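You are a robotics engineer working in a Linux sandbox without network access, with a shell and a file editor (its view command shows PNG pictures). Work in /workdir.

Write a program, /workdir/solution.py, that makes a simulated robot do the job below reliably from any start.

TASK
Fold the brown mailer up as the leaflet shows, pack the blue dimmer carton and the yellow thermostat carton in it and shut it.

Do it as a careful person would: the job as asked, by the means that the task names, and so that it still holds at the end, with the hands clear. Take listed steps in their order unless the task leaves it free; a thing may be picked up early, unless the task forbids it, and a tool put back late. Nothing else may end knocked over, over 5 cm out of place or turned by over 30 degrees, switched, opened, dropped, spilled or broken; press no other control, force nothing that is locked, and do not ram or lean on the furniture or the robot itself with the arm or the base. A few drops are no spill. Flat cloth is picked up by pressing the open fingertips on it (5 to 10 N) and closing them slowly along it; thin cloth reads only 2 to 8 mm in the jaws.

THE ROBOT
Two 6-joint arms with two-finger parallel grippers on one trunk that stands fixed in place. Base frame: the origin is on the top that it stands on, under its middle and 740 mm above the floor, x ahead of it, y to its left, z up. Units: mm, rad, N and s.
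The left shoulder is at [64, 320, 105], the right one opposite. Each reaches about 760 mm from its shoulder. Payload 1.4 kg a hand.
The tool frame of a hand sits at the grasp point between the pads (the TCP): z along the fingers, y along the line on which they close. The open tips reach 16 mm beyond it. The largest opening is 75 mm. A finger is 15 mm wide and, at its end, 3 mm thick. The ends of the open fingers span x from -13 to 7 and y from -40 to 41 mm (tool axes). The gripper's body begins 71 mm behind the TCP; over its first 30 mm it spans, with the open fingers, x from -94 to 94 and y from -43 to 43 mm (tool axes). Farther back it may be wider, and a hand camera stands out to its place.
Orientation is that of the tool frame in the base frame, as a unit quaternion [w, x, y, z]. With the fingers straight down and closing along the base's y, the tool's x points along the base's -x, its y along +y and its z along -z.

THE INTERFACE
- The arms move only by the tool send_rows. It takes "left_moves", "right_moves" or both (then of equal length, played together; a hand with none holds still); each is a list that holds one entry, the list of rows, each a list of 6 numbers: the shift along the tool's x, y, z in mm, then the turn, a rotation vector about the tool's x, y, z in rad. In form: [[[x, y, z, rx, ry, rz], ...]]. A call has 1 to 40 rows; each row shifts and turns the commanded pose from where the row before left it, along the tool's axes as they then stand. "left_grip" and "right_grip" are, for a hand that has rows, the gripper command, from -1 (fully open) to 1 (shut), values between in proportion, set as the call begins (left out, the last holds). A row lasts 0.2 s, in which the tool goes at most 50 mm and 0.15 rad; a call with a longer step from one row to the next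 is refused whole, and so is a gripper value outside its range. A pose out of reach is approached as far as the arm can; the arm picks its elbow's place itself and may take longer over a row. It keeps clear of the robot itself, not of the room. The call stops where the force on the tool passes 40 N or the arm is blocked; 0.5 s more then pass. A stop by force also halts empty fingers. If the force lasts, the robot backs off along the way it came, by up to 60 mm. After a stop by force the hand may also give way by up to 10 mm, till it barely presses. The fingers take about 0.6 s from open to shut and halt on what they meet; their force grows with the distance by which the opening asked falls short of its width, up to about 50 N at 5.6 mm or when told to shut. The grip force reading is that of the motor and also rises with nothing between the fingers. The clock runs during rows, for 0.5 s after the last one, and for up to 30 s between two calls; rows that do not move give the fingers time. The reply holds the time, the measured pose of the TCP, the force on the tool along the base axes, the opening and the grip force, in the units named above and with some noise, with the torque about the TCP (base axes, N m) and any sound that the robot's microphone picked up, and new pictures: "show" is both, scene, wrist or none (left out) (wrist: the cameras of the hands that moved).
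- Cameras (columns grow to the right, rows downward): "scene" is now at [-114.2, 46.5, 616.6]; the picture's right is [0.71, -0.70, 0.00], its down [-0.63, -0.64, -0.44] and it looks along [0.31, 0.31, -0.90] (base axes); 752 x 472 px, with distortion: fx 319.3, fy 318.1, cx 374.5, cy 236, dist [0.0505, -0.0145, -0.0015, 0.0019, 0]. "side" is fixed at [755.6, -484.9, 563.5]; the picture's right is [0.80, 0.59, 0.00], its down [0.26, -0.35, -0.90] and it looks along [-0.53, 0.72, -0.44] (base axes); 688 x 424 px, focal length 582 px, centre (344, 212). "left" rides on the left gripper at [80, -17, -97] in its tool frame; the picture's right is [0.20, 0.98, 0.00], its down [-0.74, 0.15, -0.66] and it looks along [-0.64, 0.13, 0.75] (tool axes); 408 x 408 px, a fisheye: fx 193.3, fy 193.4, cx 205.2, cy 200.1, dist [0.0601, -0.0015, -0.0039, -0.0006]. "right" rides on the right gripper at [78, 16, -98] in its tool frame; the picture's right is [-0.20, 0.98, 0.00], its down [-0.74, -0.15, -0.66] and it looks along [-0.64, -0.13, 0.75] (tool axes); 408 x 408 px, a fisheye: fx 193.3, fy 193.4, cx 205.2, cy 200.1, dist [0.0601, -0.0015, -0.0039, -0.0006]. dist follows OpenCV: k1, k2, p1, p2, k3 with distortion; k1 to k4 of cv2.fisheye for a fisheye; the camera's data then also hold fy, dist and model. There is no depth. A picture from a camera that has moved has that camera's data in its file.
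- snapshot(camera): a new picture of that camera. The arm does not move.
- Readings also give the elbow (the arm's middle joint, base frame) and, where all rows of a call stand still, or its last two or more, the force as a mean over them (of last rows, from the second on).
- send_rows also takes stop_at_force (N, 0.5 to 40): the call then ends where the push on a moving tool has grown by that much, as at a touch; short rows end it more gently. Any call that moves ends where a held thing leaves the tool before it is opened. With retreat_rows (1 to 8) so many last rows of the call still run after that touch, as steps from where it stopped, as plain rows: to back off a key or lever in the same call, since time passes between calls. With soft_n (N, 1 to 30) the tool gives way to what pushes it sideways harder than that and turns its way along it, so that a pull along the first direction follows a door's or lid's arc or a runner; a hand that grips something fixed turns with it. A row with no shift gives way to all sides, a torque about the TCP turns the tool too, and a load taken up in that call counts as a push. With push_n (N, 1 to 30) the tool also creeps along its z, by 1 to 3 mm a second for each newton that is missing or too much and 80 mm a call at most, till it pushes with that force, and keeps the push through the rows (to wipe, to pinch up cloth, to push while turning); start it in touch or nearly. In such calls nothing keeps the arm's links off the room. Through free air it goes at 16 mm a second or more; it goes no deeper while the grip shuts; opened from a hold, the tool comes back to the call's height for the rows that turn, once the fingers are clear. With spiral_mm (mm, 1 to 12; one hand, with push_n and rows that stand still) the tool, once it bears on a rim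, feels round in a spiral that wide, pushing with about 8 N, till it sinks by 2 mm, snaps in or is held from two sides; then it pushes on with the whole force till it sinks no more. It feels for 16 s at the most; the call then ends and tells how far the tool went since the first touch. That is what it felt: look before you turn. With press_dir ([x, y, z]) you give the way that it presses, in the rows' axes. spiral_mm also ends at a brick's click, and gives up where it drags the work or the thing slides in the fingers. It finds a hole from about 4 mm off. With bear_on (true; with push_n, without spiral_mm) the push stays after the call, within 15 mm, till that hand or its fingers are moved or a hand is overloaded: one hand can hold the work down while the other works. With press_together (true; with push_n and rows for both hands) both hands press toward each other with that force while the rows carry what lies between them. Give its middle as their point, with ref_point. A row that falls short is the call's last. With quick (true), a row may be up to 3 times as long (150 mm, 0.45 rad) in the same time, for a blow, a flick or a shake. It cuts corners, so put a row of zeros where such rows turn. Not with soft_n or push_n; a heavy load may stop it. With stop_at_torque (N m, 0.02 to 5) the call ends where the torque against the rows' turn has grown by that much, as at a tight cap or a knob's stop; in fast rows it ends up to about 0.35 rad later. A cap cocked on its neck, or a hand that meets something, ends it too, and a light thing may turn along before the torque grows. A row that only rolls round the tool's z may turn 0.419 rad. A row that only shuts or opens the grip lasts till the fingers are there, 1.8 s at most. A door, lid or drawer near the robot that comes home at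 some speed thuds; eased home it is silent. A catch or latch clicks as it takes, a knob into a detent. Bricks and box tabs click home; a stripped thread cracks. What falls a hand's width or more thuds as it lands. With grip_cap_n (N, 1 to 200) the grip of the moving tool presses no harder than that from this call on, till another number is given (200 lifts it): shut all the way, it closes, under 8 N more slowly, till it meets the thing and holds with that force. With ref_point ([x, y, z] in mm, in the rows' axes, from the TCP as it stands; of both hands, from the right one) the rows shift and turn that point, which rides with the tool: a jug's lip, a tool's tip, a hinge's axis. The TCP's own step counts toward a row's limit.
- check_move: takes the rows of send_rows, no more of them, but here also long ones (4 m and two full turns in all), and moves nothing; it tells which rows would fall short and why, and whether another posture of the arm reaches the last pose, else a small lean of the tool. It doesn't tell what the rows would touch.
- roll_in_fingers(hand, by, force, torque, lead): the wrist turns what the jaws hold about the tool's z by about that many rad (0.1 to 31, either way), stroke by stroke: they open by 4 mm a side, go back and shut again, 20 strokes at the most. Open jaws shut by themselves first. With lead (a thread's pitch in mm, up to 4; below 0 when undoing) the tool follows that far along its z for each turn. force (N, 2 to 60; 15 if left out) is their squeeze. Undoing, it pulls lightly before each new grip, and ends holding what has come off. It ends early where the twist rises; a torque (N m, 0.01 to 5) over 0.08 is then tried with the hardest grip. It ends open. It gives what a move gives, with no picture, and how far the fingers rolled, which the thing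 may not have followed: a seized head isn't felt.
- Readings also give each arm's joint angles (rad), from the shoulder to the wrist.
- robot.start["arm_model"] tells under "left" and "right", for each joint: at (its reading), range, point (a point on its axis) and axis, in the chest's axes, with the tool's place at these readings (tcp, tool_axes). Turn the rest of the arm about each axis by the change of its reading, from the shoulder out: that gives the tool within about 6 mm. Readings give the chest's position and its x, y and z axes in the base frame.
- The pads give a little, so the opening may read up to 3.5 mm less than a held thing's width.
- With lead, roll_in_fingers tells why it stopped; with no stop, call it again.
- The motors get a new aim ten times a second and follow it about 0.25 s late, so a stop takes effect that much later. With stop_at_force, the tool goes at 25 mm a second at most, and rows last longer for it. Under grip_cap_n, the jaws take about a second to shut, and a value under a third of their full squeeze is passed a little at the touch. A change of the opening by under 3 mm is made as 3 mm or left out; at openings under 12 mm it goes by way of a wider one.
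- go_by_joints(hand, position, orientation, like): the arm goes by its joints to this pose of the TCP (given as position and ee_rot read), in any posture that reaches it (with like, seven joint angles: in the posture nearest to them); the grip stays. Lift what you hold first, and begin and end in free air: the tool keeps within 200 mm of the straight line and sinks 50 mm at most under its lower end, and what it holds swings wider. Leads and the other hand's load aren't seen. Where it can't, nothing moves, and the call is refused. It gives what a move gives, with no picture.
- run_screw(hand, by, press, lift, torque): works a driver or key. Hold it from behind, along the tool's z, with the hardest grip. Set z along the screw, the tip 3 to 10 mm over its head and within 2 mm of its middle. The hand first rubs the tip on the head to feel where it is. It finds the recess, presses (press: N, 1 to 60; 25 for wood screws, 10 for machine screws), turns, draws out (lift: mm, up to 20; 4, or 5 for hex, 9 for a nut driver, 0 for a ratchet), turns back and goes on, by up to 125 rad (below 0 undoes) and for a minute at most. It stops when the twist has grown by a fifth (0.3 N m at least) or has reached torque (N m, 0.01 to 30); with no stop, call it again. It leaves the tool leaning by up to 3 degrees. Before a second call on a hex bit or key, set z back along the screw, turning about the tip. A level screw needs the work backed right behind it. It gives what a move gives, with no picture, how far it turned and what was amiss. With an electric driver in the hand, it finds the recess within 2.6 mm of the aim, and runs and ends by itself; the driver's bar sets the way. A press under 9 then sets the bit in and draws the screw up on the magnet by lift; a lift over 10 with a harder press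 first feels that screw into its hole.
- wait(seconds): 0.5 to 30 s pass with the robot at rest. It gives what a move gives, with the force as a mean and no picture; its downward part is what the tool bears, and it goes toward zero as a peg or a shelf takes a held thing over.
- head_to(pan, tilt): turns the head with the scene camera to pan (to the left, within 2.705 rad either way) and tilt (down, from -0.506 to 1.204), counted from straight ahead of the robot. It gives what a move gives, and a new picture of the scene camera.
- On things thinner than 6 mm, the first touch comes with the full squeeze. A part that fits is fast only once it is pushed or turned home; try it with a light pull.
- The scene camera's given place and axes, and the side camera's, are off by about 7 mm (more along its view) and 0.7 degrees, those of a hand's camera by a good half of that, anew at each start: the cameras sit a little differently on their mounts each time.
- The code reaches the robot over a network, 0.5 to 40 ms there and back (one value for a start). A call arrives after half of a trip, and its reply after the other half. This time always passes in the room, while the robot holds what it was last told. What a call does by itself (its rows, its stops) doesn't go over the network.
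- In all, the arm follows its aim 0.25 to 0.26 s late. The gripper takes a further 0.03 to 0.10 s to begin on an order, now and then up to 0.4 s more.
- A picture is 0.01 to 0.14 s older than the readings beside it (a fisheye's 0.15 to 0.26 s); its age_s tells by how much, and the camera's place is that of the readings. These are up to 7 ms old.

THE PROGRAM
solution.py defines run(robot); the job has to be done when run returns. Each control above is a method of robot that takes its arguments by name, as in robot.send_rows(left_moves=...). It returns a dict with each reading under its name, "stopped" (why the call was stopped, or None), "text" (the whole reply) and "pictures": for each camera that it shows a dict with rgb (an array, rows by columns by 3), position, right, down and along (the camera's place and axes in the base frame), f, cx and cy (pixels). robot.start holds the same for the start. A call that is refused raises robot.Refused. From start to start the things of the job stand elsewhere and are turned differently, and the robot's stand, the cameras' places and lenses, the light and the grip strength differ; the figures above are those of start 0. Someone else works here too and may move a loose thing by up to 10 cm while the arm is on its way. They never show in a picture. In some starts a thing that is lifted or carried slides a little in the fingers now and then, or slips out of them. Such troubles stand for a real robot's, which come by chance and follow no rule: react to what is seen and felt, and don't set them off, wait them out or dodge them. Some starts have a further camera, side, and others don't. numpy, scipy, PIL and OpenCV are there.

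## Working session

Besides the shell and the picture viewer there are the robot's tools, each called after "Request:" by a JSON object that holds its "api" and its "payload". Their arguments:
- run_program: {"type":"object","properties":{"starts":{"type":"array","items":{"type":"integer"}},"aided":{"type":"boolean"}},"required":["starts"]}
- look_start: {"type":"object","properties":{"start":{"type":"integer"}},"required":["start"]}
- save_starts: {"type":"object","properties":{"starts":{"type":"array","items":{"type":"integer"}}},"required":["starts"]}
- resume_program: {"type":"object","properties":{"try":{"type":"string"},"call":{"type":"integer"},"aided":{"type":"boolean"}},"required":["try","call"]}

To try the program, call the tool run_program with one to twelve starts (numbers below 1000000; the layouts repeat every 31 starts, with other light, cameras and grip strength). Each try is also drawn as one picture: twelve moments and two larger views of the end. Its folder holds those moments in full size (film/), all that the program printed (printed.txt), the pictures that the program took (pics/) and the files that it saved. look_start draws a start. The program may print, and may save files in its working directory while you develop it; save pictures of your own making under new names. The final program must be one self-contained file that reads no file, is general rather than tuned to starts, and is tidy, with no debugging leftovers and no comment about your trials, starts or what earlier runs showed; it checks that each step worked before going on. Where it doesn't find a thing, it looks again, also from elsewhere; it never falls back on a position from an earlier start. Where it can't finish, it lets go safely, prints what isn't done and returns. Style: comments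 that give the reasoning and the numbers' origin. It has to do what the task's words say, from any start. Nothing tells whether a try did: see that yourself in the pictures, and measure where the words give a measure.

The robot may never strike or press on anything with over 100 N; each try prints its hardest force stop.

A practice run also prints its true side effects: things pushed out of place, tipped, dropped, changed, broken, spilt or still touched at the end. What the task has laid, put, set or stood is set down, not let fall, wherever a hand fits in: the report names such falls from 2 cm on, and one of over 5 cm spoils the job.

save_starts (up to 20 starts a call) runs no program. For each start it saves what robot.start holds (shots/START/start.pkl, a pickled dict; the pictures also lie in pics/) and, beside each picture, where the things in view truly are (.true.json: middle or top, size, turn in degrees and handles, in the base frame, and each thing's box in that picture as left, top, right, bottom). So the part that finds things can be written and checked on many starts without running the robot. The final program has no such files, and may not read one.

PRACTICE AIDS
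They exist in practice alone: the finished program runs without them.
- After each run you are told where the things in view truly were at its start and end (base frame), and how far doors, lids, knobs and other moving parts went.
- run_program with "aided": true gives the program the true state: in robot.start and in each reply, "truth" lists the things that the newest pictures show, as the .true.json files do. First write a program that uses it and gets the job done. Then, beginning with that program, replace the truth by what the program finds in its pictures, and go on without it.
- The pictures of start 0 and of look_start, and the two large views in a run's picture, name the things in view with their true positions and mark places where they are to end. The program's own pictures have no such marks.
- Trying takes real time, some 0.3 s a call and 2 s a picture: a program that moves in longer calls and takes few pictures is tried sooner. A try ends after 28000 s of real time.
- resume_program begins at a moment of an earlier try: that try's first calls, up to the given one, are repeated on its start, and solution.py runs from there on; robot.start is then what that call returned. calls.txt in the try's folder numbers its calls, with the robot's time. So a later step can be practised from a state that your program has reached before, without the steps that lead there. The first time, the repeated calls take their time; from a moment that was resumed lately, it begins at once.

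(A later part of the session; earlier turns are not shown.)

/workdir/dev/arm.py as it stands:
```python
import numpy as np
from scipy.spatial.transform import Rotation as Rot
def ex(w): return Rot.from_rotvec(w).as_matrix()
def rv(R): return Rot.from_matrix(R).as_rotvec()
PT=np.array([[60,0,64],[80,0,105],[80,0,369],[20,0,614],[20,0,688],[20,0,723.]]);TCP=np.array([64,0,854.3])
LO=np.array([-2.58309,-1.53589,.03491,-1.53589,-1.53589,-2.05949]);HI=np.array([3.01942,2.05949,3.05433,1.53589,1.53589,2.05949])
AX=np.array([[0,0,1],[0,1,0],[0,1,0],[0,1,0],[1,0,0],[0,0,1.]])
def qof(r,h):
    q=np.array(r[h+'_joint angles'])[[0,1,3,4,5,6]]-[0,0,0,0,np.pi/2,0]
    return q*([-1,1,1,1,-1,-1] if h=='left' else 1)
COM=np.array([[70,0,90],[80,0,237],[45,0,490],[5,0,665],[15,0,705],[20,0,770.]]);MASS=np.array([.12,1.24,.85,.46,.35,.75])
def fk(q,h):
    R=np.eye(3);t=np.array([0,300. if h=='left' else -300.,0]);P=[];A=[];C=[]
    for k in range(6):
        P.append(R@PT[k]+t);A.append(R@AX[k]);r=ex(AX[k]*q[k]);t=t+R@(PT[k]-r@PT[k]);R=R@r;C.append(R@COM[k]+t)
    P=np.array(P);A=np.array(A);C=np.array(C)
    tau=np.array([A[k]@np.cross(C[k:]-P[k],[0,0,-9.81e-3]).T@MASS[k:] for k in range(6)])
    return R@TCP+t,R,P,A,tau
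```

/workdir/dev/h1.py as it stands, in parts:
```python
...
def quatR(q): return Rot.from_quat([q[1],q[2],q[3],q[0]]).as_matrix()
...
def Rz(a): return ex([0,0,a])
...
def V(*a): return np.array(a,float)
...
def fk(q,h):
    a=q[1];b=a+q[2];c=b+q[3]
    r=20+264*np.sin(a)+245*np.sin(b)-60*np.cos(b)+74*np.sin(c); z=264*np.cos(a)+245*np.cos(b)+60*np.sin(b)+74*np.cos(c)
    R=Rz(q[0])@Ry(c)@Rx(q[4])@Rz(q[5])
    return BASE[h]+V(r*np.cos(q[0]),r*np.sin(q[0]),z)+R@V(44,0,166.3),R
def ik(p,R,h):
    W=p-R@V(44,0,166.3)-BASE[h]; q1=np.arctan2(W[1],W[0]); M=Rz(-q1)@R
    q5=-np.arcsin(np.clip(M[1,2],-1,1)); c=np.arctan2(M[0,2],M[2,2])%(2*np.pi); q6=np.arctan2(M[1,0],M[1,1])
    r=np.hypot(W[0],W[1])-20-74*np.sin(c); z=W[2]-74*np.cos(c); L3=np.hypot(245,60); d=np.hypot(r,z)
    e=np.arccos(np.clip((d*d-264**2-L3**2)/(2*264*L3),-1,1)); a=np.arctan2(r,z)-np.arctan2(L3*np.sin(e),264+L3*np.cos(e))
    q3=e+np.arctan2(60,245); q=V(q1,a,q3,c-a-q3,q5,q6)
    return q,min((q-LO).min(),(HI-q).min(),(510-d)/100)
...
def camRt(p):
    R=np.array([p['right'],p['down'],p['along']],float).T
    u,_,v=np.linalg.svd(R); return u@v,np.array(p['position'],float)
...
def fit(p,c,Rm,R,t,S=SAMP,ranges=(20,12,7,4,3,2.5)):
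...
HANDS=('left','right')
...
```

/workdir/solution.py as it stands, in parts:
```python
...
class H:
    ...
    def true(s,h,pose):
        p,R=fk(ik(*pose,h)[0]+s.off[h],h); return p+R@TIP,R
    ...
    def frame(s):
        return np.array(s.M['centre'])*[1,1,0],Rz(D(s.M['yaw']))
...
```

View /workdir/tmp/s.png

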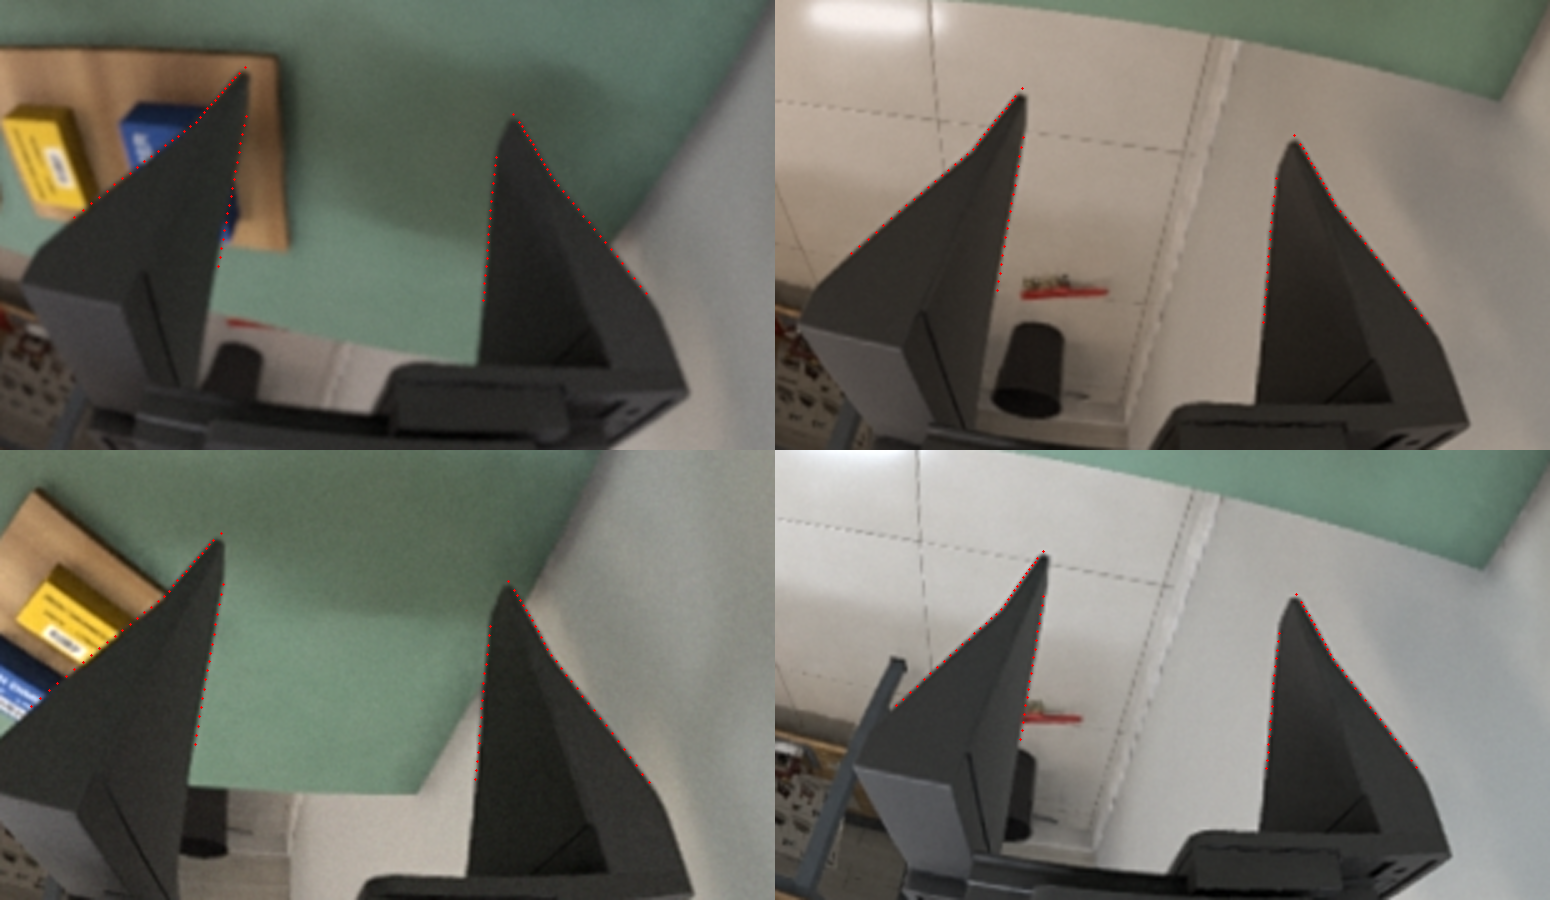

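```bash
cd /workdir && cat > tmp/cal1.py <<'E'
import sys,pickle;sys.path.insert(0,'dev')
from h1 import *
import arm
np.set_printoptions(precision=2)
L=pickle.load(open('runs/005_start27/log.pkl','rb'))
m=[t for t in L[0][1]['truth'] if t['name']=='brown mailer'][0]
c=np.array(m['centre'])*[1,1,0];Rm=Rz(D(m['yaw']))
MT={'left':V(-5.45,-2.6,-.46),'right':V(-1.71,3.6,-1.94)}
for h in HANDS:
    d=L[0][1];p=d['pictures'][h];R,t=camRt(p);R0=quatR(d[h+'_ee_rot']);ct=R0.T@(t-np.array(d[h+'_position']))+MT[h];cR=R0.T@R
    qp=None;print(h,ct-MT[h])
    for t,r,cm in L:
        if h+'_position' not in r: continue
        p0=np.array(r[h+'_position']);R0=quatR(r[h+'_ee_rot']);q=ik(p0,R0,h)[0]
        if t=='cal' and h in r['pictures']:
            p=r['pictures'][h];R,t=camRt(p);c1=R0.T@(t-p0);o=fit(p,c,Rm,R,t)
            if o is not None and o[3].sum()>100:
                Rt=o[0]@cR.T;pt=o[1]-Rt@ct;dq=np.degrees(ik(pt,Rt,h)[0]-q)
                print('dq',dq,'tau',arm.fk(q,h)[4][1:5].round(1),'mv',np.sign(q-qp).astype(int),'lag',np.degrees(ik(*cm[h],h)[0]-q).round(1),o[3].sum(),c1.round(1))
        qp=q
E
python3 tmp/cal1.py
```

```text
left [ 79.99 -16.12 -96.85]
dq [-0.1   0.17  0.53  0.08 -1.93 -1.27] tau [9.6 5.5 0.6 0.2] mv [-1  1 -1 -1 -1 -1] lag [-0.   0.2 -0.1 -0.1 -0.2 -0. ] 115 [ 79.5 -16.1 -97.6]
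dq [-0.67  0.45  0.51 -0.59 -3.16 -2.88] tau [ 9.8  4.7 -0.2  0.1] mv [-1  1 -1  1  1  1] lag [-0.1 -0.6  0.2 -0.  -0.1  0.4] 216 [ 77.7 -17.5 -97.4]
dq [-0.84  0.59  0.2  -0.13 -3.2  -2.6 ] tau [10.4  4.8 -0.   0.1] mv [ 1  1 -1 -1  1 -1] lag [  0.3  19.1 -37.7   0.8  -5.5 -60.3] 161 [ 78.2 -17.3 -97.6]
dq [-0.99 -0.47  1.28 -1.03 -3.   -2.95] tau [ 8.6  4.7 -0.2  0.1] mv [ 1 -1  1  1  1  1] lag [-17.9  -3.7  14.1 -37.   -0.5 -75.9] 192 [ 78.5 -17.9 -97.4]
dq [-0.99  0.08  0.63 -0.71 -2.89 -2.76] tau [ 8.5  4.7 -0.2  0.1] mv [-1 -1  1 -1  1  1] lag [-11.9  34.2 -59.3  23.1  -1.1 -76.5] 151 [ 78.3 -17.4 -97. ]
dq [-0.81  0.42  0.23 -0.58 -2.66 -2.76] tau [ 7.9  4.5 -0.4 -0. ] mv [ 1 -1  1 -1  1  1] lag [-14.1  40.9 -74.5  19.   -2.4 -78. ] 136 [ 77.8 -16.7 -97. ]
dq [-1.04  0.69 -0.55  0.03 -2.66 -2.88] tau [ 8.3  4.6 -0.3 -0. ] mv [ 1  1 -1  1  1  1] lag [-26.   -9.4   6.6 -18.9  -8.2 -90.4] 121 [ 78.2 -17.  -97.1]
dq [-1.04  1.28 -1.43  0.82 -3.26 -2.98] tau [ 8.4  4.5 -0.4 -0. ] mv [-1  1  1  1 -1 -1] lag [ -14.9   38.   -65.3   17.9   10.8 -104.4] 127 [ 78.2 -16.8 -97.3]
dq [-0.68  0.16  0.28 -0.27 -2.51 -2.51] tau [ 7.5  4.7 -0.2 -0. ] mv [ 1 -1  1 -1  1  1] lag [-47.2 -12.2  13.1 -17.8 -22.4 -68. ] 137 [ 78.2 -16.7 -96.9]
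dq [-0.62  0.51 -0.11 -0.41 -3.25 -2.55] tau [ 8.6  4.5 -0.4 -0.1] mv [-1  1 -1  1  1 -1] lag [-30.7  33.1 -63.9  17.    7.4 -49.3] 136 [ 77.9 -16.8 -96.8]
dq [-0.89 -0.09  0.02 -0.09 -2.81 -2.72] tau [ 9.9  4.7 -0.2 -0.1] mv [ 1  1 -1 -1  1 -1] lag [-28.7  16.9 -36.9   6.5   2.4 -47.7] 164 [ 79.2 -16.9 -97.1]
right [ 77.42  16.84 -98.44]
dq [-0.32  1.82 -2.    2.9   2.5  -1.35] tau [ 8.   4.7 -0.2 -0. ] mv [ 1  1 -1  1  1  1] lag [ 12.6  27.6 -43.7  20.1  -0.4   6.5] 213 [ 77.6  16.7 -98.3]
dq [ 0.76  2.78 -4.24  5.61  2.87 -0.64] tau [ 8.   5.1  0.3 -0. ] mv [-1 -1  1 -1 -1 -1] lag [ 13.3  19.2 -28.5  11.9   1.3   7.2] 109 [ 77.8  15.7 -98.4]
dq [-0.23  2.32 -0.88  1.91  1.61 -1.41] tau [2.5 5.6 0.8 0.3] mv [-1 -1  1 -1 -1  1] lag [23.7 13.1 -9.5 -8.   9.7 16.4] 179 [ 77.8  17.3 -97.8]
dq [ 0.81  1.9  -1.37  2.09  1.62  0.02] tau [5.1 5.5 0.6 0.3] mv [-1  1 -1  1 -1 -1] lag [23.   4.7 -5.5 -5.3  9.  16.9] 143 [ 78.1  17.3 -97.9]
dq [-0.55  1.84 -1.1   1.85  1.25 -1.66] tau [ 4.4  5.2  0.3 -0.1] mv [ 1 -1 -1  1  1 -1] lag [ 20.1  15.2 -16.2   6.2   3.2  14.3] 170 [ 77.8  17.4 -98.3]
dq [ 0.26  1.61 -0.93  1.78  0.77 -0.67] tau [5.6 5.3 0.6 0.1] mv [-1  1  1 -1 -1 -1] lag [21.5  6.8 -8.6  1.4  6.8 14.3] 131 [ 77.5  16.4 -97.9]
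dq [-0.47  2.02 -1.76  2.93  0.96 -1.07] tau [6.8 5.2 0.3 0.2] mv [ 1  1 -1  1 -1 -1] lag [ 18.5  10.4 -13.5   1.7   3.7  12.6] 159 [ 77.4  16.3 -97.9]
dq [ 0.55  2.87 -3.43  3.49  1.23 -0.46] tau [ 8.1  4.8 -0.1  0.2] mv [-1  1 -1  1  1  1] lag [18.7  5.5 -8.8  1.2  1.6 14. ] 158 [ 78.1  17.3 -98.3]
dq [-1.07  1.7  -1.71  2.95  1.56 -1.81] tau [ 8.3  4.6 -0.2 -0. ] mv [ 1  1  1  1  1 -1] lag [ 12.   21.9 -34.9  15.2   0.1   5.8] 146 [ 78.   15.5 -98.3]
dq [-2.02  1.18 -0.27  1.19  1.3  -3.26] tau [ 3.3  4.8  0.1 -0.1] mv [-1 -1  1 -1  1  1] lag [ 16.   18.4 -17.9   3.7   0.6  10.6] 131 [ 77.7  15.5 -98.4]
dq [-0.85  1.65 -1.13  3.03  1.12 -1.85] tau [ 6.   5.5  0.6 -0.1] mv [ 1  1 -1  1  1 -1] lag [ 12.3  20.  -24.3   8.4   2.8   5.9] 150 [ 78.2  15.5 -97.9]
dq [ 0.38  2.49 -3.32  3.32  2.02 -0.53] tau [ 9.2  4.6 -0.3 -0.2] mv [-1  1 -1  1  1  1] lag [  9.8  26.8 -44.7  28.2  -4.8  20.9] 112 [ 78.1  16.9 -98.5]
dq [-0.08  1.74 -2.55  2.94  1.83 -0.73] tau [ 9.3  4.7 -0.2 -0.1] mv [ 1  1 -1 -1 -1 -1] lag [ 13.6  32.4 -55.5  33.7 -24.5 -45.2] 140 [ 77.9  16.4 -98.4]
dq [ 0.45  2.65 -1.04  1.29  2.34 -0.57] tau [ 2.6  5.   0.1 -0.3] mv [-1 -1  1 -1  1  1] lag [ -4.2  44.4 -39.5   0.4 -33.3 -54.9] 131 [ 78.9  17.  -98.4]
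dq [-0.24  1.92 -2.26  2.75  2.67 -0.89] tau [ 8.7  4.1 -0.6 -0.3] mv [ 1  1 -1  1  1 -1] lag [ 17.6   1.8 -22.   -6.7 -18.8 -64.6] 115 [ 77.7  17.  -98.5]
```

```bash
cd /workdir
mkdir -p src && cat > src/a_geom.py <<'E'
import cv2
import numpy as np
from scipy.ndimage import map_coordinates
from scipy.optimize import least_squares

RAD = np.pi / 180
UP = np.array([0., 0., 1.])


class Trouble(Exception):
    """A step could not be done; the text says which."""


# ------------------------------------------------------------------ geometry

def vec(*a):
    return np.array(a, float)


def unit(v):
    return np.asarray(v, float) / np.linalg.norm(v)


def rot(w):
    return cv2.Rodrigues(np.array(w, float))[0]


def rot_z(a):
    return rot([0, 0, a])


def rotvec(R):
    v = vec(R[2, 1] - R[1, 2], R[0, 2] - R[2, 0], R[1, 0] - R[0, 1]) / 2
    s, c = np.linalg.norm(v), (np.trace(R) - 1) / 2
    if c < -.9:
        return cv2.Rodrigues(R)[0][:, 0]
    return v * (np.arctan2(s, c) / s if s > 1e-9 else 1)


def from_quat(q):
    v = np.array(q[1:], float)
    return rot(unit(v) * 2 * np.arctan2(np.linalg.norm(v), q[0]))


def wrap(a):
    return (a + np.pi) % (2 * np.pi) - np.pi


def sind(a):
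    return np.sin(np.asarray(a) * RAD)


def cosd(a):
    return np.cos(np.asarray(a) * RAD)


def tool(tilt, toward, camera):
    """Tool axes: the fingers lean by `tilt` from straight down so that their tips lead in the
    direction `toward`; the camera side (tool x) faces `camera`. All three are in degrees."""
    upright = rot_z(camera * RAD) @ np.diag([1., -1., -1.])
    return rot(vec(sind(toward), -cosd(toward), 0) * tilt * RAD) @ upright


# ------------------------------------------------------------------ the arms' kinematics
# Link lengths and ranges are those of robot.start["arm_model"]. The wrist axes are such that
# the inverse has a closed form, so every row can be checked before it is sent.

JOINT_LOW = vec(-2.583, -1.536, .035, -1.536, -1.536, -2.059)
JOINT_HIGH = vec(3.019, 2.059, 3.054, 1.536, 1.536, 2.059)
WRIST_TO_TCP = vec(44, 0, 166.3)
TIP = vec(0, 0, 16)                      # middle of the fingertips, in tool axes


def forward(q, shoulder):
    a, b, c = np.cumsum(q[1:4])
    r = 20 + 264 * np.sin(a) + 245 * np.sin(b) - 60 * np.cos(b) + 74 * np.sin(c)
    z = 264 * np.cos(a) + 245 * np.cos(b) + 60 * np.sin(b) + 74 * np.cos(c)
    R = rot_z(q[0]) @ rot([0, c, 0]) @ rot([q[4], 0, 0]) @ rot_z(q[5])
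    return shoulder + vec(r * np.cos(q[0]), r * np.sin(q[0]), z) + R @ WRIST_TO_TCP, R


def inverse(p, R, shoulder):
    """Joint angles for a TCP pose, and the least room (rad) that they leave to a limit."""
    w = p - R @ WRIST_TO_TCP - shoulder
    q1 = np.arctan2(w[1], w[0])
    m = rot_z(-q1) @ R
    c = np.arctan2(m[0, 2], m[2, 2]) % (2 * np.pi)
    r, z = np.hypot(w[0], w[1]) - 20 - 74 * np.sin(c), w[2] - 74 * np.cos(c)
    fore, d = np.hypot(245, 60), np.hypot(r, z)
    e = np.arccos(np.clip((d * d - 264 ** 2 - fore ** 2) / (2 * 264 * fore), -1, 1))
    a = np.arctan2(r, z) - np.arctan2(fore * np.sin(e), 264 + fore * np.cos(e))
    q3 = e + np.arctan2(60, 245)
    q = vec(q1, a, q3, c - a - q3, -np.arcsin(np.clip(m[1, 2], -1, 1)), np.arctan2(m[1, 0], m[1, 1]))
    return q, min((q - JOINT_LOW).min(), (JOINT_HIGH - q).min(), (510 - d) / 100)


# ------------------------------------------------------------------ cameras

class View:
    """A picture with its lens and the best known place of its camera."""

    def __init__(self, picture):
        self.rgb = picture['rgb']
        self.fisheye = picture.get('model') == 'fisheye'
        self.dist = list(picture.get('dist') or [0] * 5)
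        self.focal = vec(picture['f'], picture.get('fy', picture['f']))
        self.centre = vec(picture['cx'], picture['cy'])
        u, _, v = np.linalg.svd(np.array([picture[k] for k in ('right', 'down', 'along')]).T)
        self.R, self.t = u @ v, np.array(picture['position'], float)
        self.smooth = cv2.GaussianBlur(self.rgb.astype(np.float32), (0, 0), .7)

    def project(self, points, shift=None):
        """Pixels of points; far outside the picture for those that the lens cannot see."""
        R, t = (self.R, self.t) if shift is None else self.shifted(shift)
        c, d = (np.asarray(points, float) - t) @ R, self.dist
        if self.fisheye:
            r = np.hypot(c[..., 0], c[..., 1]) + 1e-9
            angle = np.arctan2(r, c[..., 2])
            a2 = angle * angle
            k = angle * (1 + a2 * (d[0] + a2 * (d[1] + a2 * (d[2] + a2 * d[3])))) / r
            x, y, seen = c[..., 0] * k, c[..., 1] * k, angle < 1.3
        else:
            z = np.maximum(c[..., 2], 1e-3)
            x, y = c[..., 0] / z, c[..., 1] / z
            r2 = x * x + y * y
            k, seen = 1 + r2 * (d[0] + r2 * (d[1] + r2 * d[4])), r2 < 2.6
            x, y = (x * k + 2 * d[2] * x * y + d[3] * (r2 + 2 * x * x),
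                    y * k + d[2] * (r2 + 2 * y * y) + 2 * d[3] * x * y)
        return np.where(seen[..., None], np.stack([x, y], -1) * self.focal + self.centre, -1e4)

    def shifted(self, shift):
        """The camera's pose after a small move: three mm, then three turns as mm at 200 mm."""
        return rot(shift[3:] / 200) @ self.R, self.t + shift[:3]

    def move(self, shift):
        self.R, self.t = self.shifted(shift)

    def jacobian(self, points, normals):
        """How far the points' pixels go along `normals` for each part of a small camera move."""
        uv = self.project(points)
        return np.array([((self.project(points, e) - uv) * normals).sum(1) for e in np.eye(6) * .01]).T / .01

    def across(self, points, tangents, outward):
        """Pixels of edge points and the edge's normals in the picture, pointing outward."""
        uv = self.project(points)
        along = self.project(points + tangents) - uv
        n = np.c_[along[:, 1], -along[:, 0]]
        n /= np.linalg.norm(n, axis=1)[:, None] + 1e-9
        return uv, n * np.sign(((self.project(points + outward) - uv) * n).sum(1))[:, None]


def sample(image, uv, outside=0.):
    return map_coordinates(image, [uv[..., 1], uv[..., 0]], order=1, cval=outside)


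def profiles(image, uv, normals, reach, outside=0.):
    """The image across each edge point, at every half pixel up to `reach`."""
    s = np.arange(-reach, reach + .01, .5)
    return s, sample(image, uv[:, None] + normals[:, None] * s[:, None], outside)


def peaks(s, strength, least):
    """Where each profile's edge strength peaks (the centroid of the peak), and whether it does."""
    k, top = strength.argmax(1), strength.max(1)
    w = np.clip(strength - top[:, None] / 2, 0, None) * (abs(np.arange(len(s)) - k[:, None]) < 4)
    return (w * s).sum(1) / (w.sum(1) + 1e-9), (top > least) & (k > 0) & (k < len(s) - 1)

E
cat > src/b_flat.py <<'E'

# ------------------------------------------------------------------ the flat blank
# Mailer axes: origin under the middle of the floor panel, X along the front wall, Y toward the
# lid. Sizes (mm) are measured on the blank; the card is 3 mm thick.

# Free edges of the +X half; None breaks the line at slits and tabs, which show badly.
OUTLINE = [(10, -121.3), (90, -121.3), None, (91, -119.5), (119.5, -117.3), (145, -103.5), (145, -64.5), None,
           (147, -60), (156, -60), None, (163, -56), (223, -53), (223, -42), None, (223, -18), (223, 18), None,
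           (223, 42), (223, 53), (163, 56), None, (156, 60), (147, 60), None, (145, 64.5), (145, 103.5),
           (119.5, 117.3), None, (100, 129), (116, 143.5), (128, 160), (135.5, 173), (135.5, 208), (83, 227), None,
           (77, 238), (77, 270), (74, 281), (66, 289), (55, 291.5), (0, 291.5)]
SLOTS = [(84.2, 18), (84.2, 43), (89.3, 43), (89.3, 18), (84.2, 18), None,
         (84.2, -43), (84.2, -18), (89.3, -18), (89.3, -43), (84.2, -43)]


def edge_points(line, spacing=4):
    """Points and outward normals along a line of the +X half and its mirror image."""
    out = []
    for a, b in zip(line, line[1:]):
        if a and b:
            a, b = vec(*a, 0), vec(*b, 0)
            n = max(1, int(np.linalg.norm(b - a) / spacing))
            out += [np.r_[a + (b - a) * (i + .5) / n, np.cross(unit(b - a), UP)] for i in range(n)]
    out = np.vstack([out, np.array(out) * [-1, 1, 1, -1, 1, 1]])
    return out[:, :3], out[:, 3:]


RIM, WITH_SLOTS = edge_points(OUTLINE), edge_points(OUTLINE + [None] + SLOTS)


def placed(pose, points):
    """Base-frame places of points given in mailer axes; pose is (x, y, yaw)."""
    return np.asarray(points, float) @ rot_z(pose[2]).T + vec(pose[0], pose[1], 0)


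def redness(view):
    """log(R/G): above 0.1 on card, below -0.06 on the green top, whatever the shade."""
    return np.log((view.smooth[..., 0] + 6) / (view.smooth[..., 1] + 6))


def fit_camera(view, pose, reaches=(20, 12, 7, 4, 3, 2.5)):
    """Move a view's camera till the flat blank at `pose` lies on its outline in the picture.
    Gives the information matrix of that camera pose, or None where too little shows."""
    red, turn = redness(view), rot_z(pose[2])
    for reach in reaches:
        flat, out = RIM if reach > 5 else WITH_SLOTS
        points, out = placed(pose, flat), out @ turn.T
        points[:, 2] = np.where(((view.t - points) * out).sum(1) > 0, 0, 3)   # near edges show their foot
        uv, n = view.across(points, np.cross(UP, out), out)
        s, v = profiles(red, uv, n, reach + 2)
        lit = profiles(view.smooth[..., 1], uv, n, reach + 2)[1] > 30
        step = (v[:, 2:-6] - v[:, 6:-2]) * (v[:, :-8] > .1) * (v[:, 8:] < -.06) * lit[:, 8:]
        d, ok = peaks(s[4:-4], step, .1)
        if ok.sum() < 40:
            return None
        points, n, goal = points[ok], n[ok], (uv + n * d[:, None])[ok]
        for _ in range(4):
            miss, J = ((view.project(points) - goal) * n).sum(1), view.jacobian(points, n)
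            w = 1 / (1 + (miss / (reach / 4)) ** 2)
            info = J.T @ (J * w[:, None])
            view.move(-np.linalg.solve(info + np.eye(6) * 1e-3, J.T @ (w * miss)))
    return info if (abs(miss) < 1).sum() > 60 and np.median(abs(miss)) < .5 else None


def finger_edges():
    """Points, tangents and outward normals (tool axes) of the open fingers' outline as their camera sees it."""
    outer, inner = np.arange(12., -47, -2), np.arange(12., -23, -2)
    lines = [(np.c_[0 * outer + 6, np.interp(outer, [-48, -12, 13], [59.1, 44.15, 39.7]), outer], 1),
             (np.c_[np.interp(inner, [-24, -8, 0, 6, 13], [-35.1, -23.9, -18.4, -13, -6.7]), 0 * inner + 37.5, inner], -1)]
    half = np.vstack([np.c_[p, np.gradient(p, axis=0), np.tile([0, out, 0], (len(p), 1))] for p, out in lines])
    both = np.vstack([half, half * np.tile([1, -1, 1], 3)])
    return both[:, :3], both[:, 3:6], both[:, 6:]


def fit_mount(views, R, t):
    """A hand camera's true pose in tool axes, from where the open fingers show in its pictures.
    The given pose (R, t) is off by some 3.5 mm and 0.3 degrees, which sets the weights."""
    view, (points, tangents, out) = views[0], finger_edges()
    grey = np.max([v.smooth.mean(2) for v in views], 0)      # only the fingers are dark in all
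    kept, view.R, view.t = (view.R, view.t), R, t
    total, prior = np.zeros(6), np.diag(vec(7, 7, 7, 1.7, 1.7, 1.7) ** -2.)
    for reach in (14, 10, 7, 5, 4, 3, 2.5, 2.5):
        uv, n = view.across(points, tangents, out)
        s, v = profiles(grey, uv, n, reach + 1)
        d, ok = peaks(s[2:-2], (v[:, 4:] - v[:, :-4]) * (v[:, :-4] < 100), 14)
        goal = uv + n * d[:, None]
        for _ in range(3):
            miss, J = ((view.project(points) - goal) * n).sum(1), view.jacobian(points, n)
            w = ok / (1 + (miss / (reach / 5)) ** 2) / 6
            shift = -np.linalg.solve(J.T @ (J * w[:, None]) + prior, J.T @ (w * miss) + prior @ total)
            total += shift
            view.move(shift)
    mount, (view.R, view.t) = (view.R, view.t), kept
    return mount if (ok & (abs(miss) < 1)).mean() > .6 else (R, t)

E
cat > src/c_arm.py <<'E'

# ------------------------------------------------------------------ moving

class Arm:
    """One arm. A `pose` is (fingertip middle, tool axes) as they truly lie in the base frame."""

    def __init__(self, name, start):
        self.name, self.side = name, 1 if name == 'right' else -1
        self.shoulder = vec(60, -300 * self.side, 105)
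        self.offset = np.zeros(6)              # true joint angles less the read ones
        self.read(start)
        self.command = self.reading
        view = View(start['pictures'][name])
        p, R = self.reading
        self.given_mount = self.mount = (R.T @ view.R, R.T @ (view.t - p))

    def read(self, reply):
        if self.name + '_position' in reply:
            self.reading = (vec(*reply[self.name + '_position']), from_quat(reply[self.name + '_ee_rot']))
            self.force = vec(*reply.get(self.name + '_mean force', reply[self.name + '_wrist_force']))
            self.opening = reply[self.name + '_gripper_width']

    def joints(self, read=None):
        return inverse(*(read or self.reading), self.shoulder)[0]

    def pose_at(self, q):
        p, R = forward(q + self.offset, self.shoulder)
        return p + R @ TIP, R

    def pose(self):
        return self.pose_at(self.joints())

    def aim(self):
        return self.pose_at(self.joints(self.command))

    def solve(self, pose):
        """The joint readings that put the hand at a pose, and their room to the limits."""
        p, R = pose[0] - pose[1] @ TIP, pose[1]
        q, room = inverse(p, R, self.shoulder)
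        q = q - self.offset
        if np.linalg.norm(forward(q + self.offset, self.shoulder)[0] - p) > 1:
            return q, room
        return q, inverse(*forward(q, self.shoulder), self.shoulder)[1]

    def camera_at(self, q, offset):
        p, R = forward(q + offset, self.shoulder)
        return R @ self.mount[0], p + R @ self.mount[1]


class Body:
    """Both arms and the cameras."""

    def __init__(self, robot):
        self.robot = robot
        self.left, self.right = self.arms = [Arm(name, robot.start) for name in ('left', 'right')]

    def take(self, reply):
        for arm in self.arms:
            arm.read(reply)
        return reply

    def move(self, paths, step=25, rest=1, grip=None, swing=False, **options):
        """Take each arm of `paths` through its poses, at `step` mm a row, then stand for `rest` rows.
        The way between two poses is straight, or by the joints with `swing`. Gives why it stopped, or None."""
        paths = {arm: list(p) if isinstance(p, list) else [p] for arm, p in paths.items()}
        legs = max(1, *map(len, paths.values()))
        paths = {arm: ([arm.aim()] + p + (p[-1:] or [arm.aim()]) * legs) for arm, p in paths.items()}
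        track = {arm: [] for arm in paths}
        for k in range(legs):
            n = max(max(np.linalg.norm(p[k + 1][0] - p[k][0]) / step * (1.25 if swing else 1),
                        np.linalg.norm(rotvec(p[k][1].T @ p[k + 1][1])) / .11) for p in paths.values())
            parts = np.linspace(0, 1, max(1, int(np.ceil(n))) + 1)[1:]
            for arm, p in paths.items():
                (a, A), (b, B) = p[k], p[k + 1]
                if swing:
                    qa, (qb, room) = arm.solve((a, A))[0], arm.solve((b, B))
                    solved = [(qa + (qb - qa) * u, room) for u in parts]
                else:
                    solved = [arm.solve((a + (b - a) * u, A @ rot(rotvec(A.T @ B) * u))) for u in parts]
                if min(room for _, room in solved) < .003:
                    raise Trouble(f'the {arm.name} hand cannot reach {b.round()}')
                track[arm] += [forward(q, arm.shoulder) for q, _ in solved]
        for arm in track:
            track[arm] += track[arm][-1:] * rest
        for arm, width in (grip or {}).items():
            options[arm.name + '_grip'] = float(np.clip(1 - width / 37.5, -1, 1))
        return self.send(track, options)

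    def send(self, track, options):
        count = len(next(iter(track.values())))
        for first in range(0, count, 40):
            for arm, poses in track.items():
                rows = []
                for p, R in poses[first:first + 40]:
                    p0, R0 = arm.command
                    rows.append(np.r_[R0.T @ (p - p0), rotvec(R0.T @ R)].round(6).tolist())
                    arm.command = (p, R)
                options[arm.name + '_moves'] = [rows]
            reply = self.take(self.robot.send_rows(**options))
            stop = reply['stopped'] or ('out of reach' in reply['text'] and 'out of reach')
            if stop:
                for arm in track:
                    arm.command = arm.reading
                return stop
        return None

    def hand_view(self, arm):
        """A new picture of a hand's camera, placed by the calibrated arm."""
        view = View(self.robot.snapshot(camera=arm.name)['pictures'][arm.name])
        view.R, view.t = arm.camera_at(arm.joints(), arm.offset)
        return view

E
cat > dev/harness.py <<'E'

# ================================================================== DEV HARNESS
import pickle, time, traceback
np.set_printoptions(precision=1, suppress=True, linewidth=220)
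_OUT = open('out.txt', 'w')
def P(*a): print(*a, file=_OUT, flush=True)
class Spy:
    def __init__(s, robot):
        s._r = robot; s.start = robot.start; s.Refused = robot.Refused; s.T = {}; s.log = []; s.n = 0; s.t = 0; s.body = None; s.tag = ''
        s.note('start', {}, robot.start)
    def note(s, name, k, r):
        s.t = r.get('t', s.t)
        if r.get('truth'):
            s.T = {t['name'].replace('brown mailer ', ''): t for t in r['truth']}
            if 'brown mailer' in s.T: s.M = s.T['brown mailer']
        cm = {a.name: (a.command, a.offset.copy(), a.mount) for a in s.body.arms} if s.body else None
        s.log.append(dict(n=s.n, name=name, tag=s.tag, args={a: b for a, b in k.items() if 'moves' not in a}, reply=dict(r), cmd=cm))
        if r.get('stopped') or 'out of reach' in r.get('text', ''):
            P(f'  !! call {s.n} {s.tag}:', (r.get('stopped') or [l for l in r['text'].split('\n') if 'reach' in l][0])[:260])
        for l in r.get('text', '').split('\n'):
            if any(w in l for w in ('sound', 'click', 'heard', 'thud')): P(f'  ~~ call {s.n} {s.tag}:', l[:160])
    def __getattr__(s, name):
        def f(**k):
            r = getattr(s._r, name)(**k); s.n += 1; s.note(name, k, r); return r
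        return f
    def pose(s): return vec(*s.M['centre'][:2], s.M['yaw'] * RAD)
    def ang(s, n): return s.T[n]['now'] if n in s.T else float('nan')
    def hinges(s):
        sh = lambda n: ''.join(w[0] for w in n.split())
        return ' '.join(f"{sh(n)}={v['now']:.0f}" for n, v in sorted(s.T.items()) if abs(v.get('now', 0)) > 1.5)
    def rep(s, tag, *arms):
        t = f'{s.n} {tag}:'
        if hasattr(s, 'M'):
            m = s.pose(); Rm = rot_z(m[2]); c = vec(m[0], m[1], 0)
            for a in arms:
                p = a.pose()[0]
                t += f" {a.name[0]} {Rm.T @ (p - c)} e{Rm.T @ (p - a.aim()[0])} F{Rm.T @ a.force} w{a.opening:.0f}"
            t += f" | M{s.M['centre'][:2]} {s.M['yaw']} t{s.M['tilt']} " + s.hinges()
        P(t)
def main(f):
    def run(robot):
        spy = Spy(robot); t0 = time.process_time()
        try: f(spy)
        except Exception as e: P(traceback.format_exc()[-900:]); print('EXC', e)
        P(f'calls {spy.n} t {spy.t} cpu {time.process_time() - t0:.0f}')
        pickle.dump(spy.log, open('log.pkl', 'wb'))
    return run
E
cat > b.sh <<'E'
#!/bin/bash
# b.sh EXPERIMENT : dev build
cd /workdir; cat src/*.py dev/harness.py dev/$1.py > solution.py; python3 -m py_compile solution.py
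E
chmod +x b.sh
cat > o.sh <<'E'
#!/bin/bash
# o.sh [n] : out.txt of the last n runs
cd /workdir; for d in $(ls runs | sort -n | tail -${1:-1}); do echo "== $d"; cat runs/$d/out.txt; done
E
chmod +x o.sh
cat > dev/x1.py <<'E'
def ex(r):
    b=r.body=Body(r); L,R=b.arms
    b.take(r.head_to(pan=0.,tilt=1.15))
    m=r.pose()
    # drag test with two hands
    mid=vec(m[0],m[1],0)
    tl=tool(10,-60,150); tr=tool(35,70,-110)
    a=mid+vec(0,40,0); c=mid+vec(0,-170,0)
    b.move({L:(a+60*UP,tl),R:(c+60*UP,tr)},swing=True,grip={L:0,R:0}); r.rep('over',L,R)
    b.move({L:(a+25*UP,tl),R:(c+25*UP,tr)},step=10)
    for arm in (L,R):
        p,T=arm.aim(); b.move({arm:(p-45*UP,T)},step=4,stop_at_force=5); r.rep('touch',arm)
    zl,zr=L.aim()[0][2],R.aim()[0][2]
    for dz in (-2,):
        path=lambda arm,z,ps:[(vec(*p,z+dz),arm.aim()[1]) for p in ps]
        d=vec(-30,-200,0)
        b.move({L:path(L,zl,[a[:2],(a+d)[:2]]),R:path(R,zr,[c[:2],(c+d)[:2]])},step=12,rest=2); r.rep('drag',L,R)
        a=a+d;c=c+d;o=(a+c)/2
        for a0,a1 in((0,45),(45,-45)):
            A=np.linspace(a0,a1,10)*RAD
            b.move({L:path(L,zl,[(o+rot_z(t)@(a-o))[:2] for t in A]),R:path(R,zr,[(o+rot_z(t)@(c-o))[:2] for t in A])},step=12,rest=2,show='scene'); r.rep('turn',L,R)
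    b.move({h:(h.aim()[0]+50*UP,h.aim()[1]) for h in b.arms}); r.rep('up',L,R)
    b.move({R:(vec(300,-330,100),tool(10,0,180))},swing=True)
    # push the blank through the mast's foot with one hand
    m=r.pose(); mid=vec(m[0],m[1],0)
    b.move({L:(mid+30*UP,tl)}); b.move({L:(mid-20*UP,tl)},step=4,stop_at_force=5); r.rep('touch',L)
    z=L.aim()[0][2]-2
    for p in((170,-20),(120,0)):
        b.move({L:(vec(*p,z),tl)},step=12,rest=2,show='scene'); r.rep('drag1',L)
    b.move({L:(L.aim()[0]+50*UP,tl)})
run=main(ex)
E
./b.sh x1
```

```text
(no output)
```

Request:
{"api": "run_program", "payload": {"starts": [20], "aided": true}}

```text
start 20: the program ran to its end; ended at 0 s after 0 calls; force stops 0; side effects: none; picture: runs/013_start20/film.png
truly, at the start (base frame, mm): brown mailer middle [279.0, 241.0, 2.0], turned 75.0 degrees; blue dimmer carton middle [138.0, 589.0, 19.0], turned -108.0 degrees; brown mailer inside top [276.0, 242.0, 3.0], turned 75.0 degrees; yellow thermostat carton middle [224.0, 561.0, 17.0], turned -108.0 degrees; brown mailer right front ear middle [396.0, 330.0, 2.0], turned to -0.0 degrees (shut 90.0, open 0.0); brown mailer front wall middle [367.0, 218.0, 2.0], turned to 0.0 degrees (shut 90.0, open 0.0); brown mailer right outer wall middle [312.0, 362.0, 2.0], turned to -0.0 degrees (shut 90.0, open 0.0); brown mailer right wall top middle [321.0, 396.0, 2.0], turned to 0.0 degrees (shut 90.0, open 0.0); brown mailer right inner wall middle [330.0, 429.0, 2.0], turned to 0.0 degrees (shut 90.0, open 0.0); brown mailer right back ear middle [224.0, 377.0, 2.0], turned to 0.0 degrees (shut 90.0, open 0.0); brown mailer left front ear middle [335.0, 106.0, 2.0], turned to -0.0 degrees (shut 90.0,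 open 0.0); brown mailer back wall middle [192.0, 265.0, 2.0], turned to -0.0 degrees (shut 90.0, open 0.0); brown mailer left outer wall middle [247.0, 121.0, 2.0], turned to -0.0 degrees (shut 90.0, open 0.0); brown mailer left wall top middle [238.0, 87.0, 2.0], turned to 0.0 degrees (shut 90.0, open 0.0); brown mailer left back ear middle [163.0, 153.0, 2.0], turned to 0.0 degrees (shut 90.0, open 0.0); brown mailer right lid wing middle [133.0, 390.0, 2.0], turned to 0.0 degrees (shut 90.0, open 0.0)
truly, at the end (base frame, mm): brown mailer middle [279.0, 241.0, 2.0], turned 75.0 degrees; blue dimmer carton middle [138.0, 589.0, 19.0], turned -108.0 degrees; brown mailer inside top [276.0, 242.0, 3.0], turned 75.0 degrees; yellow thermostat carton middle [224.0, 561.0, 17.0], turned -108.0 degrees; brown mailer right front ear middle [396.0, 330.0, 2.0], turned to -0.0 degrees (shut 90.0, open 0.0); brown mailer front wall middle [367.0, 218.0, 2.0], turned to 0.0 degrees (shut 90.0, open 0.0); brown mailer right outer wall middle [312.0, 362.0, 2.0], turned to -0.0 degrees (shut 90.0, open 0.0); brown mailer right wall top middle [321.0, 396.0, 2.0], turned to 0.0 degrees (shut 90.0, open 0.0); brown mailer right inner wall middle [330.0, 429.0, 2.0], turned to 0.0 degrees (shut 90.0, open 0.0); brown mailer right back ear middle [224.0, 377.0, 2.0], turned to 0.0 degrees (shut 90.0, open 0.0); brown mailer left front ear middle [335.0, 106.0, 2.0], turned to -0.0 degrees (shut 90.0, open 0.0); brown mailer back wall middle [192.0, 265.0, 2.0], turned to -0.0 degrees (shut 90.0, open 0.0); brown mailer left outer wall middle [247.0, 121.0, 2.0], turned to -0.0 degrees (shut 90.0, open 0.0); brown mailer left wall top middle [238.0, 87.0, 2.0], turned to 0.0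 degrees (shut 90.0, open 0.0); brown mailer left back ear middle [163.0, 153.0, 2.0], turned to 0.0 degrees (shut 90.0, open 0.0); brown mailer right lid wing middle [133.0, 390.0, 2.0], turned to 0.0 degrees (shut 90.0, open 0.0)
truly, parts that move: brown mailer right front ear turns from 90 (shut) to 0 (open) degrees: -0 at the start, -0 to -0 on the way, -0 at the end; brown mailer front wall turns from 90 (shut) to 0 (open) degrees: 0 at the start, 0 to 0 on the way, 0 at the end; brown mailer right outer wall turns from 90 (shut) to 0 (open) degrees: -0 at the start, -0 to -0 on the way, -0 at the end; brown mailer right wall top turns from 90 (shut) to 0 (open) degrees: 0 at the start, 0 to 0 on the way, 0 at the end; brown mailer right inner wall turns from 90 (shut) to 0 (open) degrees: 0 at the start, 0 to 0 on the way, 0 at the end; brown mailer right back ear turns from 90 (shut) to 0 (open) degrees: 0 at the start, 0 to 0 on the way, 0 at the end; brown mailer left front ear turns from 90 (shut) to 0 (open) degrees: -0 at the start, -0 to -0 on the way, -0 at the end; brown mailer back wall turns from 90 (shut) to 0 (open) degrees: -0 at the start, -0 to -0 on the way, -0 at the end
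EXC The truth value of an array with more than one element is ambiguous. Use a.any() or a.all()
```

```bash
cd /workdir && ./o.sh && python3 dev/sheet.py L scene 1 99 330
```

```text
== 013_start20
Traceback (most recent call last):
  File "solution.py", line 417, in run
    try: f(spy)
         ~^^^^^
  File "solution.py", line 423, in ex
    b=r.body=Body(r); L,R=b.arms
             ~~~~^^^
  File "solution.py", line 317, in __init__
    self.left, self.right = self.arms = [Arm(name, robot.start) for name in ('left', 'right')]
                                         ~~~^^^^^^^^^^^^^^^^^^^
  File "solution.py", line 275, in __init__
    view = View(start['pictures'][name])
  File "solution.py", line 105, in __init__
    self.dist = list(picture.get('dist') or [0] * 5)
                     ^^^^^^^^^^^^^^^^^^^^^^^^^^^^^^
ValueError: The truth value of an array with more than one element is ambiguous. Use a.any() or a.all()

calls 0 t 0.0 cpu 0Traceback (most recent call last):
  File "/workdir/dev/sheet.py", line 19, in <module>
    rows=[np.hstack(r) for r in rows if r];W=max(r.shape[1] for r in rows)
                                             ~~~^^^^^^^^^^^^^^^^^^^^^^^^^^
ValueError: max() iterable argument is empty
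```

```bash
cd /workdir && sed -i "s/self.dist = list(picture.get('dist') or \[0\] \* 5)/self.dist = picture['dist']/" src/a_geom.py && cat > tmp/dry.py <<'E'
# dry run against an ideal robot: checks code, reach and row limits. dry.py START [x y yaw]
import sys,pickle,json,glob,os,numpy as np
sys.path.insert(0,'/workdir'); os.chdir('/workdir/tmp')
import solution as S
from scipy.spatial.transform import Rotation as Rot
class Fake:
    class Refused(Exception): pass
    def __init__(s,st):
        s.start=pickle.load(open(f'../shots/{st}/start.pkl','rb')); s.start['truth']=json.load(open(f'../shots/{st}/pics/000_scene.true.json'))['things']
        if len(sys.argv)>2:
            m=[t for t in s.start['truth'] if t['name']=='brown mailer'][0]; m['centre'][:2]=map(float,sys.argv[2:4]); m['yaw']=float(sys.argv[4])
        s.cur=dict(s.start); s.cur['stopped']=None; s.cur['text']=''; s.track=[]
    def send_rows(s,**k):
        for h in('left','right'):
            if h+'_moves' in k:
                p=np.array(s.cur[h+'_position'],float);R=S.from_quat(s.cur[h+'_ee_rot']); assert len(k[h+'_moves'][0])<=40
                if h+'_grip' in k: s.cur[h+'_gripper_width']=37.5*(1-k[h+'_grip'])
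                for r in k[h+'_moves'][0]:
                    assert np.linalg.norm(r[:3])<=50 and np.linalg.norm(r[3:])<=.15,r
                    p=p+R@r[:3];R=R@S.rot(r[3:])
                q=Rot.from_matrix(R).as_quat(); s.cur[h+'_position']=list(p); s.cur[h+'_ee_rot']=[q[3],*q[:3]]
        return dict(s.cur)
    def __getattr__(s,n): return lambda **k:dict(s.cur)
S.run(Fake(int(sys.argv[1])))
t=open('out.txt').read().split('\n'); print('\n'.join(t[-int(os.environ.get('N',8)):]))
E
./b.sh x1; python3 tmp/dry.py 20
```

```text
7 turn: l [-211.2   51.3  -22. ] e[ 0. -0. -0.] F[ 0.2 -1.   0. ] w0 r [-316.2 -130.5  -22. ] e[-0.  0.  0.] F[-0.2  0.  -0.3] w0 | M[279.0, 241.0] 75.0 t0 
8 turn: l [-172.8  -92.1  -22. ] e[ 0. -0. -0.] F[ 0.2 -1.   0. ] w0 r [-354.7   12.9  -22. ] e[-0.  0.  0.] F[-0.2  0.  -0.3] w0 | M[279.0, 241.0] 75.0 t0 
9 up: l [-172.8  -92.1   28. ] e[ 0. -0. -0.] F[ 0.2 -1.   0. ] w0 r [-354.7   12.9   28. ] e[-0.  0.  0.] F[-0.2  0.  -0.3] w0 | M[279.0, 241.0] 75.0 t0 
12 touch: l [  0.  -0. -20.] e[ 0. -0. -0.] F[ 0.2 -1.   0. ] w0 | M[279.0, 241.0] 75.0 t0 
13 drag1: l [-280.3   37.7  -22. ] e[ 0. -0. -0.] F[ 0.2 -1.   0. ] w0 | M[279.0, 241.0] 75.0 t0 
14 drag1: l [-273.9   91.2  -22. ] e[ 0. -0. -0.] F[ 0.2 -1.   0. ] w0 | M[279.0, 241.0] 75.0 t0 
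calls 15 t 0.0 cpu 0
```

Request:
{"api": "run_program", "payload": {"starts": [20], "aided": true}}

```text
start 20: the program ran to its end; ended at 40 s after 15 calls; force stops 0; side effects: none; picture: runs/014_start20/film.png
truly, at the start (base frame, mm): brown mailer middle [279.0, 241.0, 2.0], turned 75.0 degrees; blue dimmer carton middle [138.0, 589.0, 19.0], turned -108.0 degrees; brown mailer inside top [276.0, 242.0, 3.0], turned 75.0 degrees; yellow thermostat carton middle [224.0, 561.0, 17.0], turned -108.0 degrees; brown mailer right front ear middle [396.0, 330.0, 2.0], turned to -0.0 degrees (shut 90.0, open 0.0); brown mailer front wall middle [367.0, 218.0, 2.0], turned to 0.0 degrees (shut 90.0, open 0.0); brown mailer right outer wall middle [312.0, 362.0, 2.0], turned to -0.0 degrees (shut 90.0, open 0.0); brown mailer right wall top middle [321.0, 396.0, 2.0], turned to 0.0 degrees (shut 90.0, open 0.0); brown mailer right inner wall middle [330.0, 429.0, 2.0], turned to 0.0 degrees (shut 90.0, open 0.0); brown mailer right back ear middle [224.0, 377.0, 2.0], turned to 0.0 degrees (shut 90.0, open 0.0); brown mailer left front ear middle [335.0, 106.0, 2.0], turned to -0.0 degrees (shut 90.0, open 0.0); brown mailer back wall middle [192.0, 265.0, 2.0], turned to -0.0 degrees (shut 90.0, open 0.0); brown mailer left outer wall middle [247.0, 121.0, 2.0], turned to -0.0 degrees (shut 90.0, open 0.0); brown mailer left wall top middle [238.0, 87.0, 2.0], turned to 0.0 degrees (shut 90.0, open 0.0); brown mailer left back ear middle [163.0, 153.0, 2.0], turned to 0.0 degrees (shut 90.0, open 0.0); brown mailer right lid wing middle [133.0, 390.0, 2.0], turned to 0.0 degrees (shut 90.0, open 0.0)
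truly, at the end (base frame, mm): brown mailer middle [245.0, 110.0, 2.0], turned 64.0 degrees; blue dimmer carton middle [138.0, 589.0, 19.0], turned -108.0 degrees; brown mailer inside top [241.0, 112.0, 3.0], turned 64.0 degrees; yellow thermostat carton middle [224.0, 561.0, 17.0], turned -108.0 degrees; brown mailer left back ear middle [114.0, 44.0, 2.0], turned to -0.0 degrees (shut 90.0, open 0.0); brown mailer left outer wall middle [191.0, -3.0, 2.0], turned to -0.0 degrees (shut 90.0, open 0.0); brown mailer left wall top middle [176.0, -34.0, 2.0], turned to 0.2 degrees (shut 90.0, open 0.0); brown mailer left inner wall middle [161.0, -65.0, 2.0], turned to 0.0 degrees (shut 90.0, open 0.0); brown mailer left lid wing middle [37.0, 93.0, 2.0], turned to 0.0 degrees (shut 90.0, open 0.0); brown mailer back wall middle [163.0, 149.0, 2.0], turned to -0.0 degrees (shut 90.0, open 0.0); brown mailer left front ear middle [275.0, -33.0, 2.0], turned to 0.0 degrees (shut 90.0, open 0.0); brown mailer lid middle [83.0, 188.0, 2.0], turned to -0.0 degrees (shut 90.0, open 0.0); brown mailer front wall middle [326.0, 71.0, 2.0], turned to 0.1 degrees (shut 90.0, open 0.0); brown mailer tuck flap middle [6.0, 224.0, 2.0], turned to 0.0 degrees (shut 90.0, open 0.0); brown mailer right back ear middle [215.0, 253.0, 2.0], turned to 0.1 degrees (shut 90.0, open 0.0); brown mailer right lid wing middle [128.0, 283.0, 2.0], turned to 0.0 degrees (shut 90.0, open 0.0)
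truly, parts that move: brown mailer right front ear turns from 90 (shut) to 0 (open) degrees: -0 at the start, -0 to -0 on the way, 0 at the end; brown mailer front wall turns from 90 (shut) to 0 (open) degrees: 0 at the start, 0 to 0.1 on the way, 0.1 at the end; brown mailer right outer wall turns from 90 (shut) to 0 (open) degrees: -0 at the start, -0 to -0 on the way, 0 at the end; brown mailer right wall top turns from 90 (shut) to 0 (open) degrees: 0 at the start, 0 to 0 on the way, 0 at the end; brown mailer right inner wall turns from 90 (shut) to 0 (open) degrees: 0 at the start, 0 to 0 on the way, 0 at the end; brown mailer right back ear turns from 90 (shut) to 0 (open) degrees: 0 at the start, 0 to 0.1 on the way, 0.1 at the end; brown mailer left front ear turns from 90 (shut) to 0 (open) degrees: -0 at the start, -0 to -0 on the way, 0 at the end; brown mailer back wall turns from 90 (shut) to 0 (open) degrees: -0 at the start, -0 to -0 on the way, -0 at the end
```

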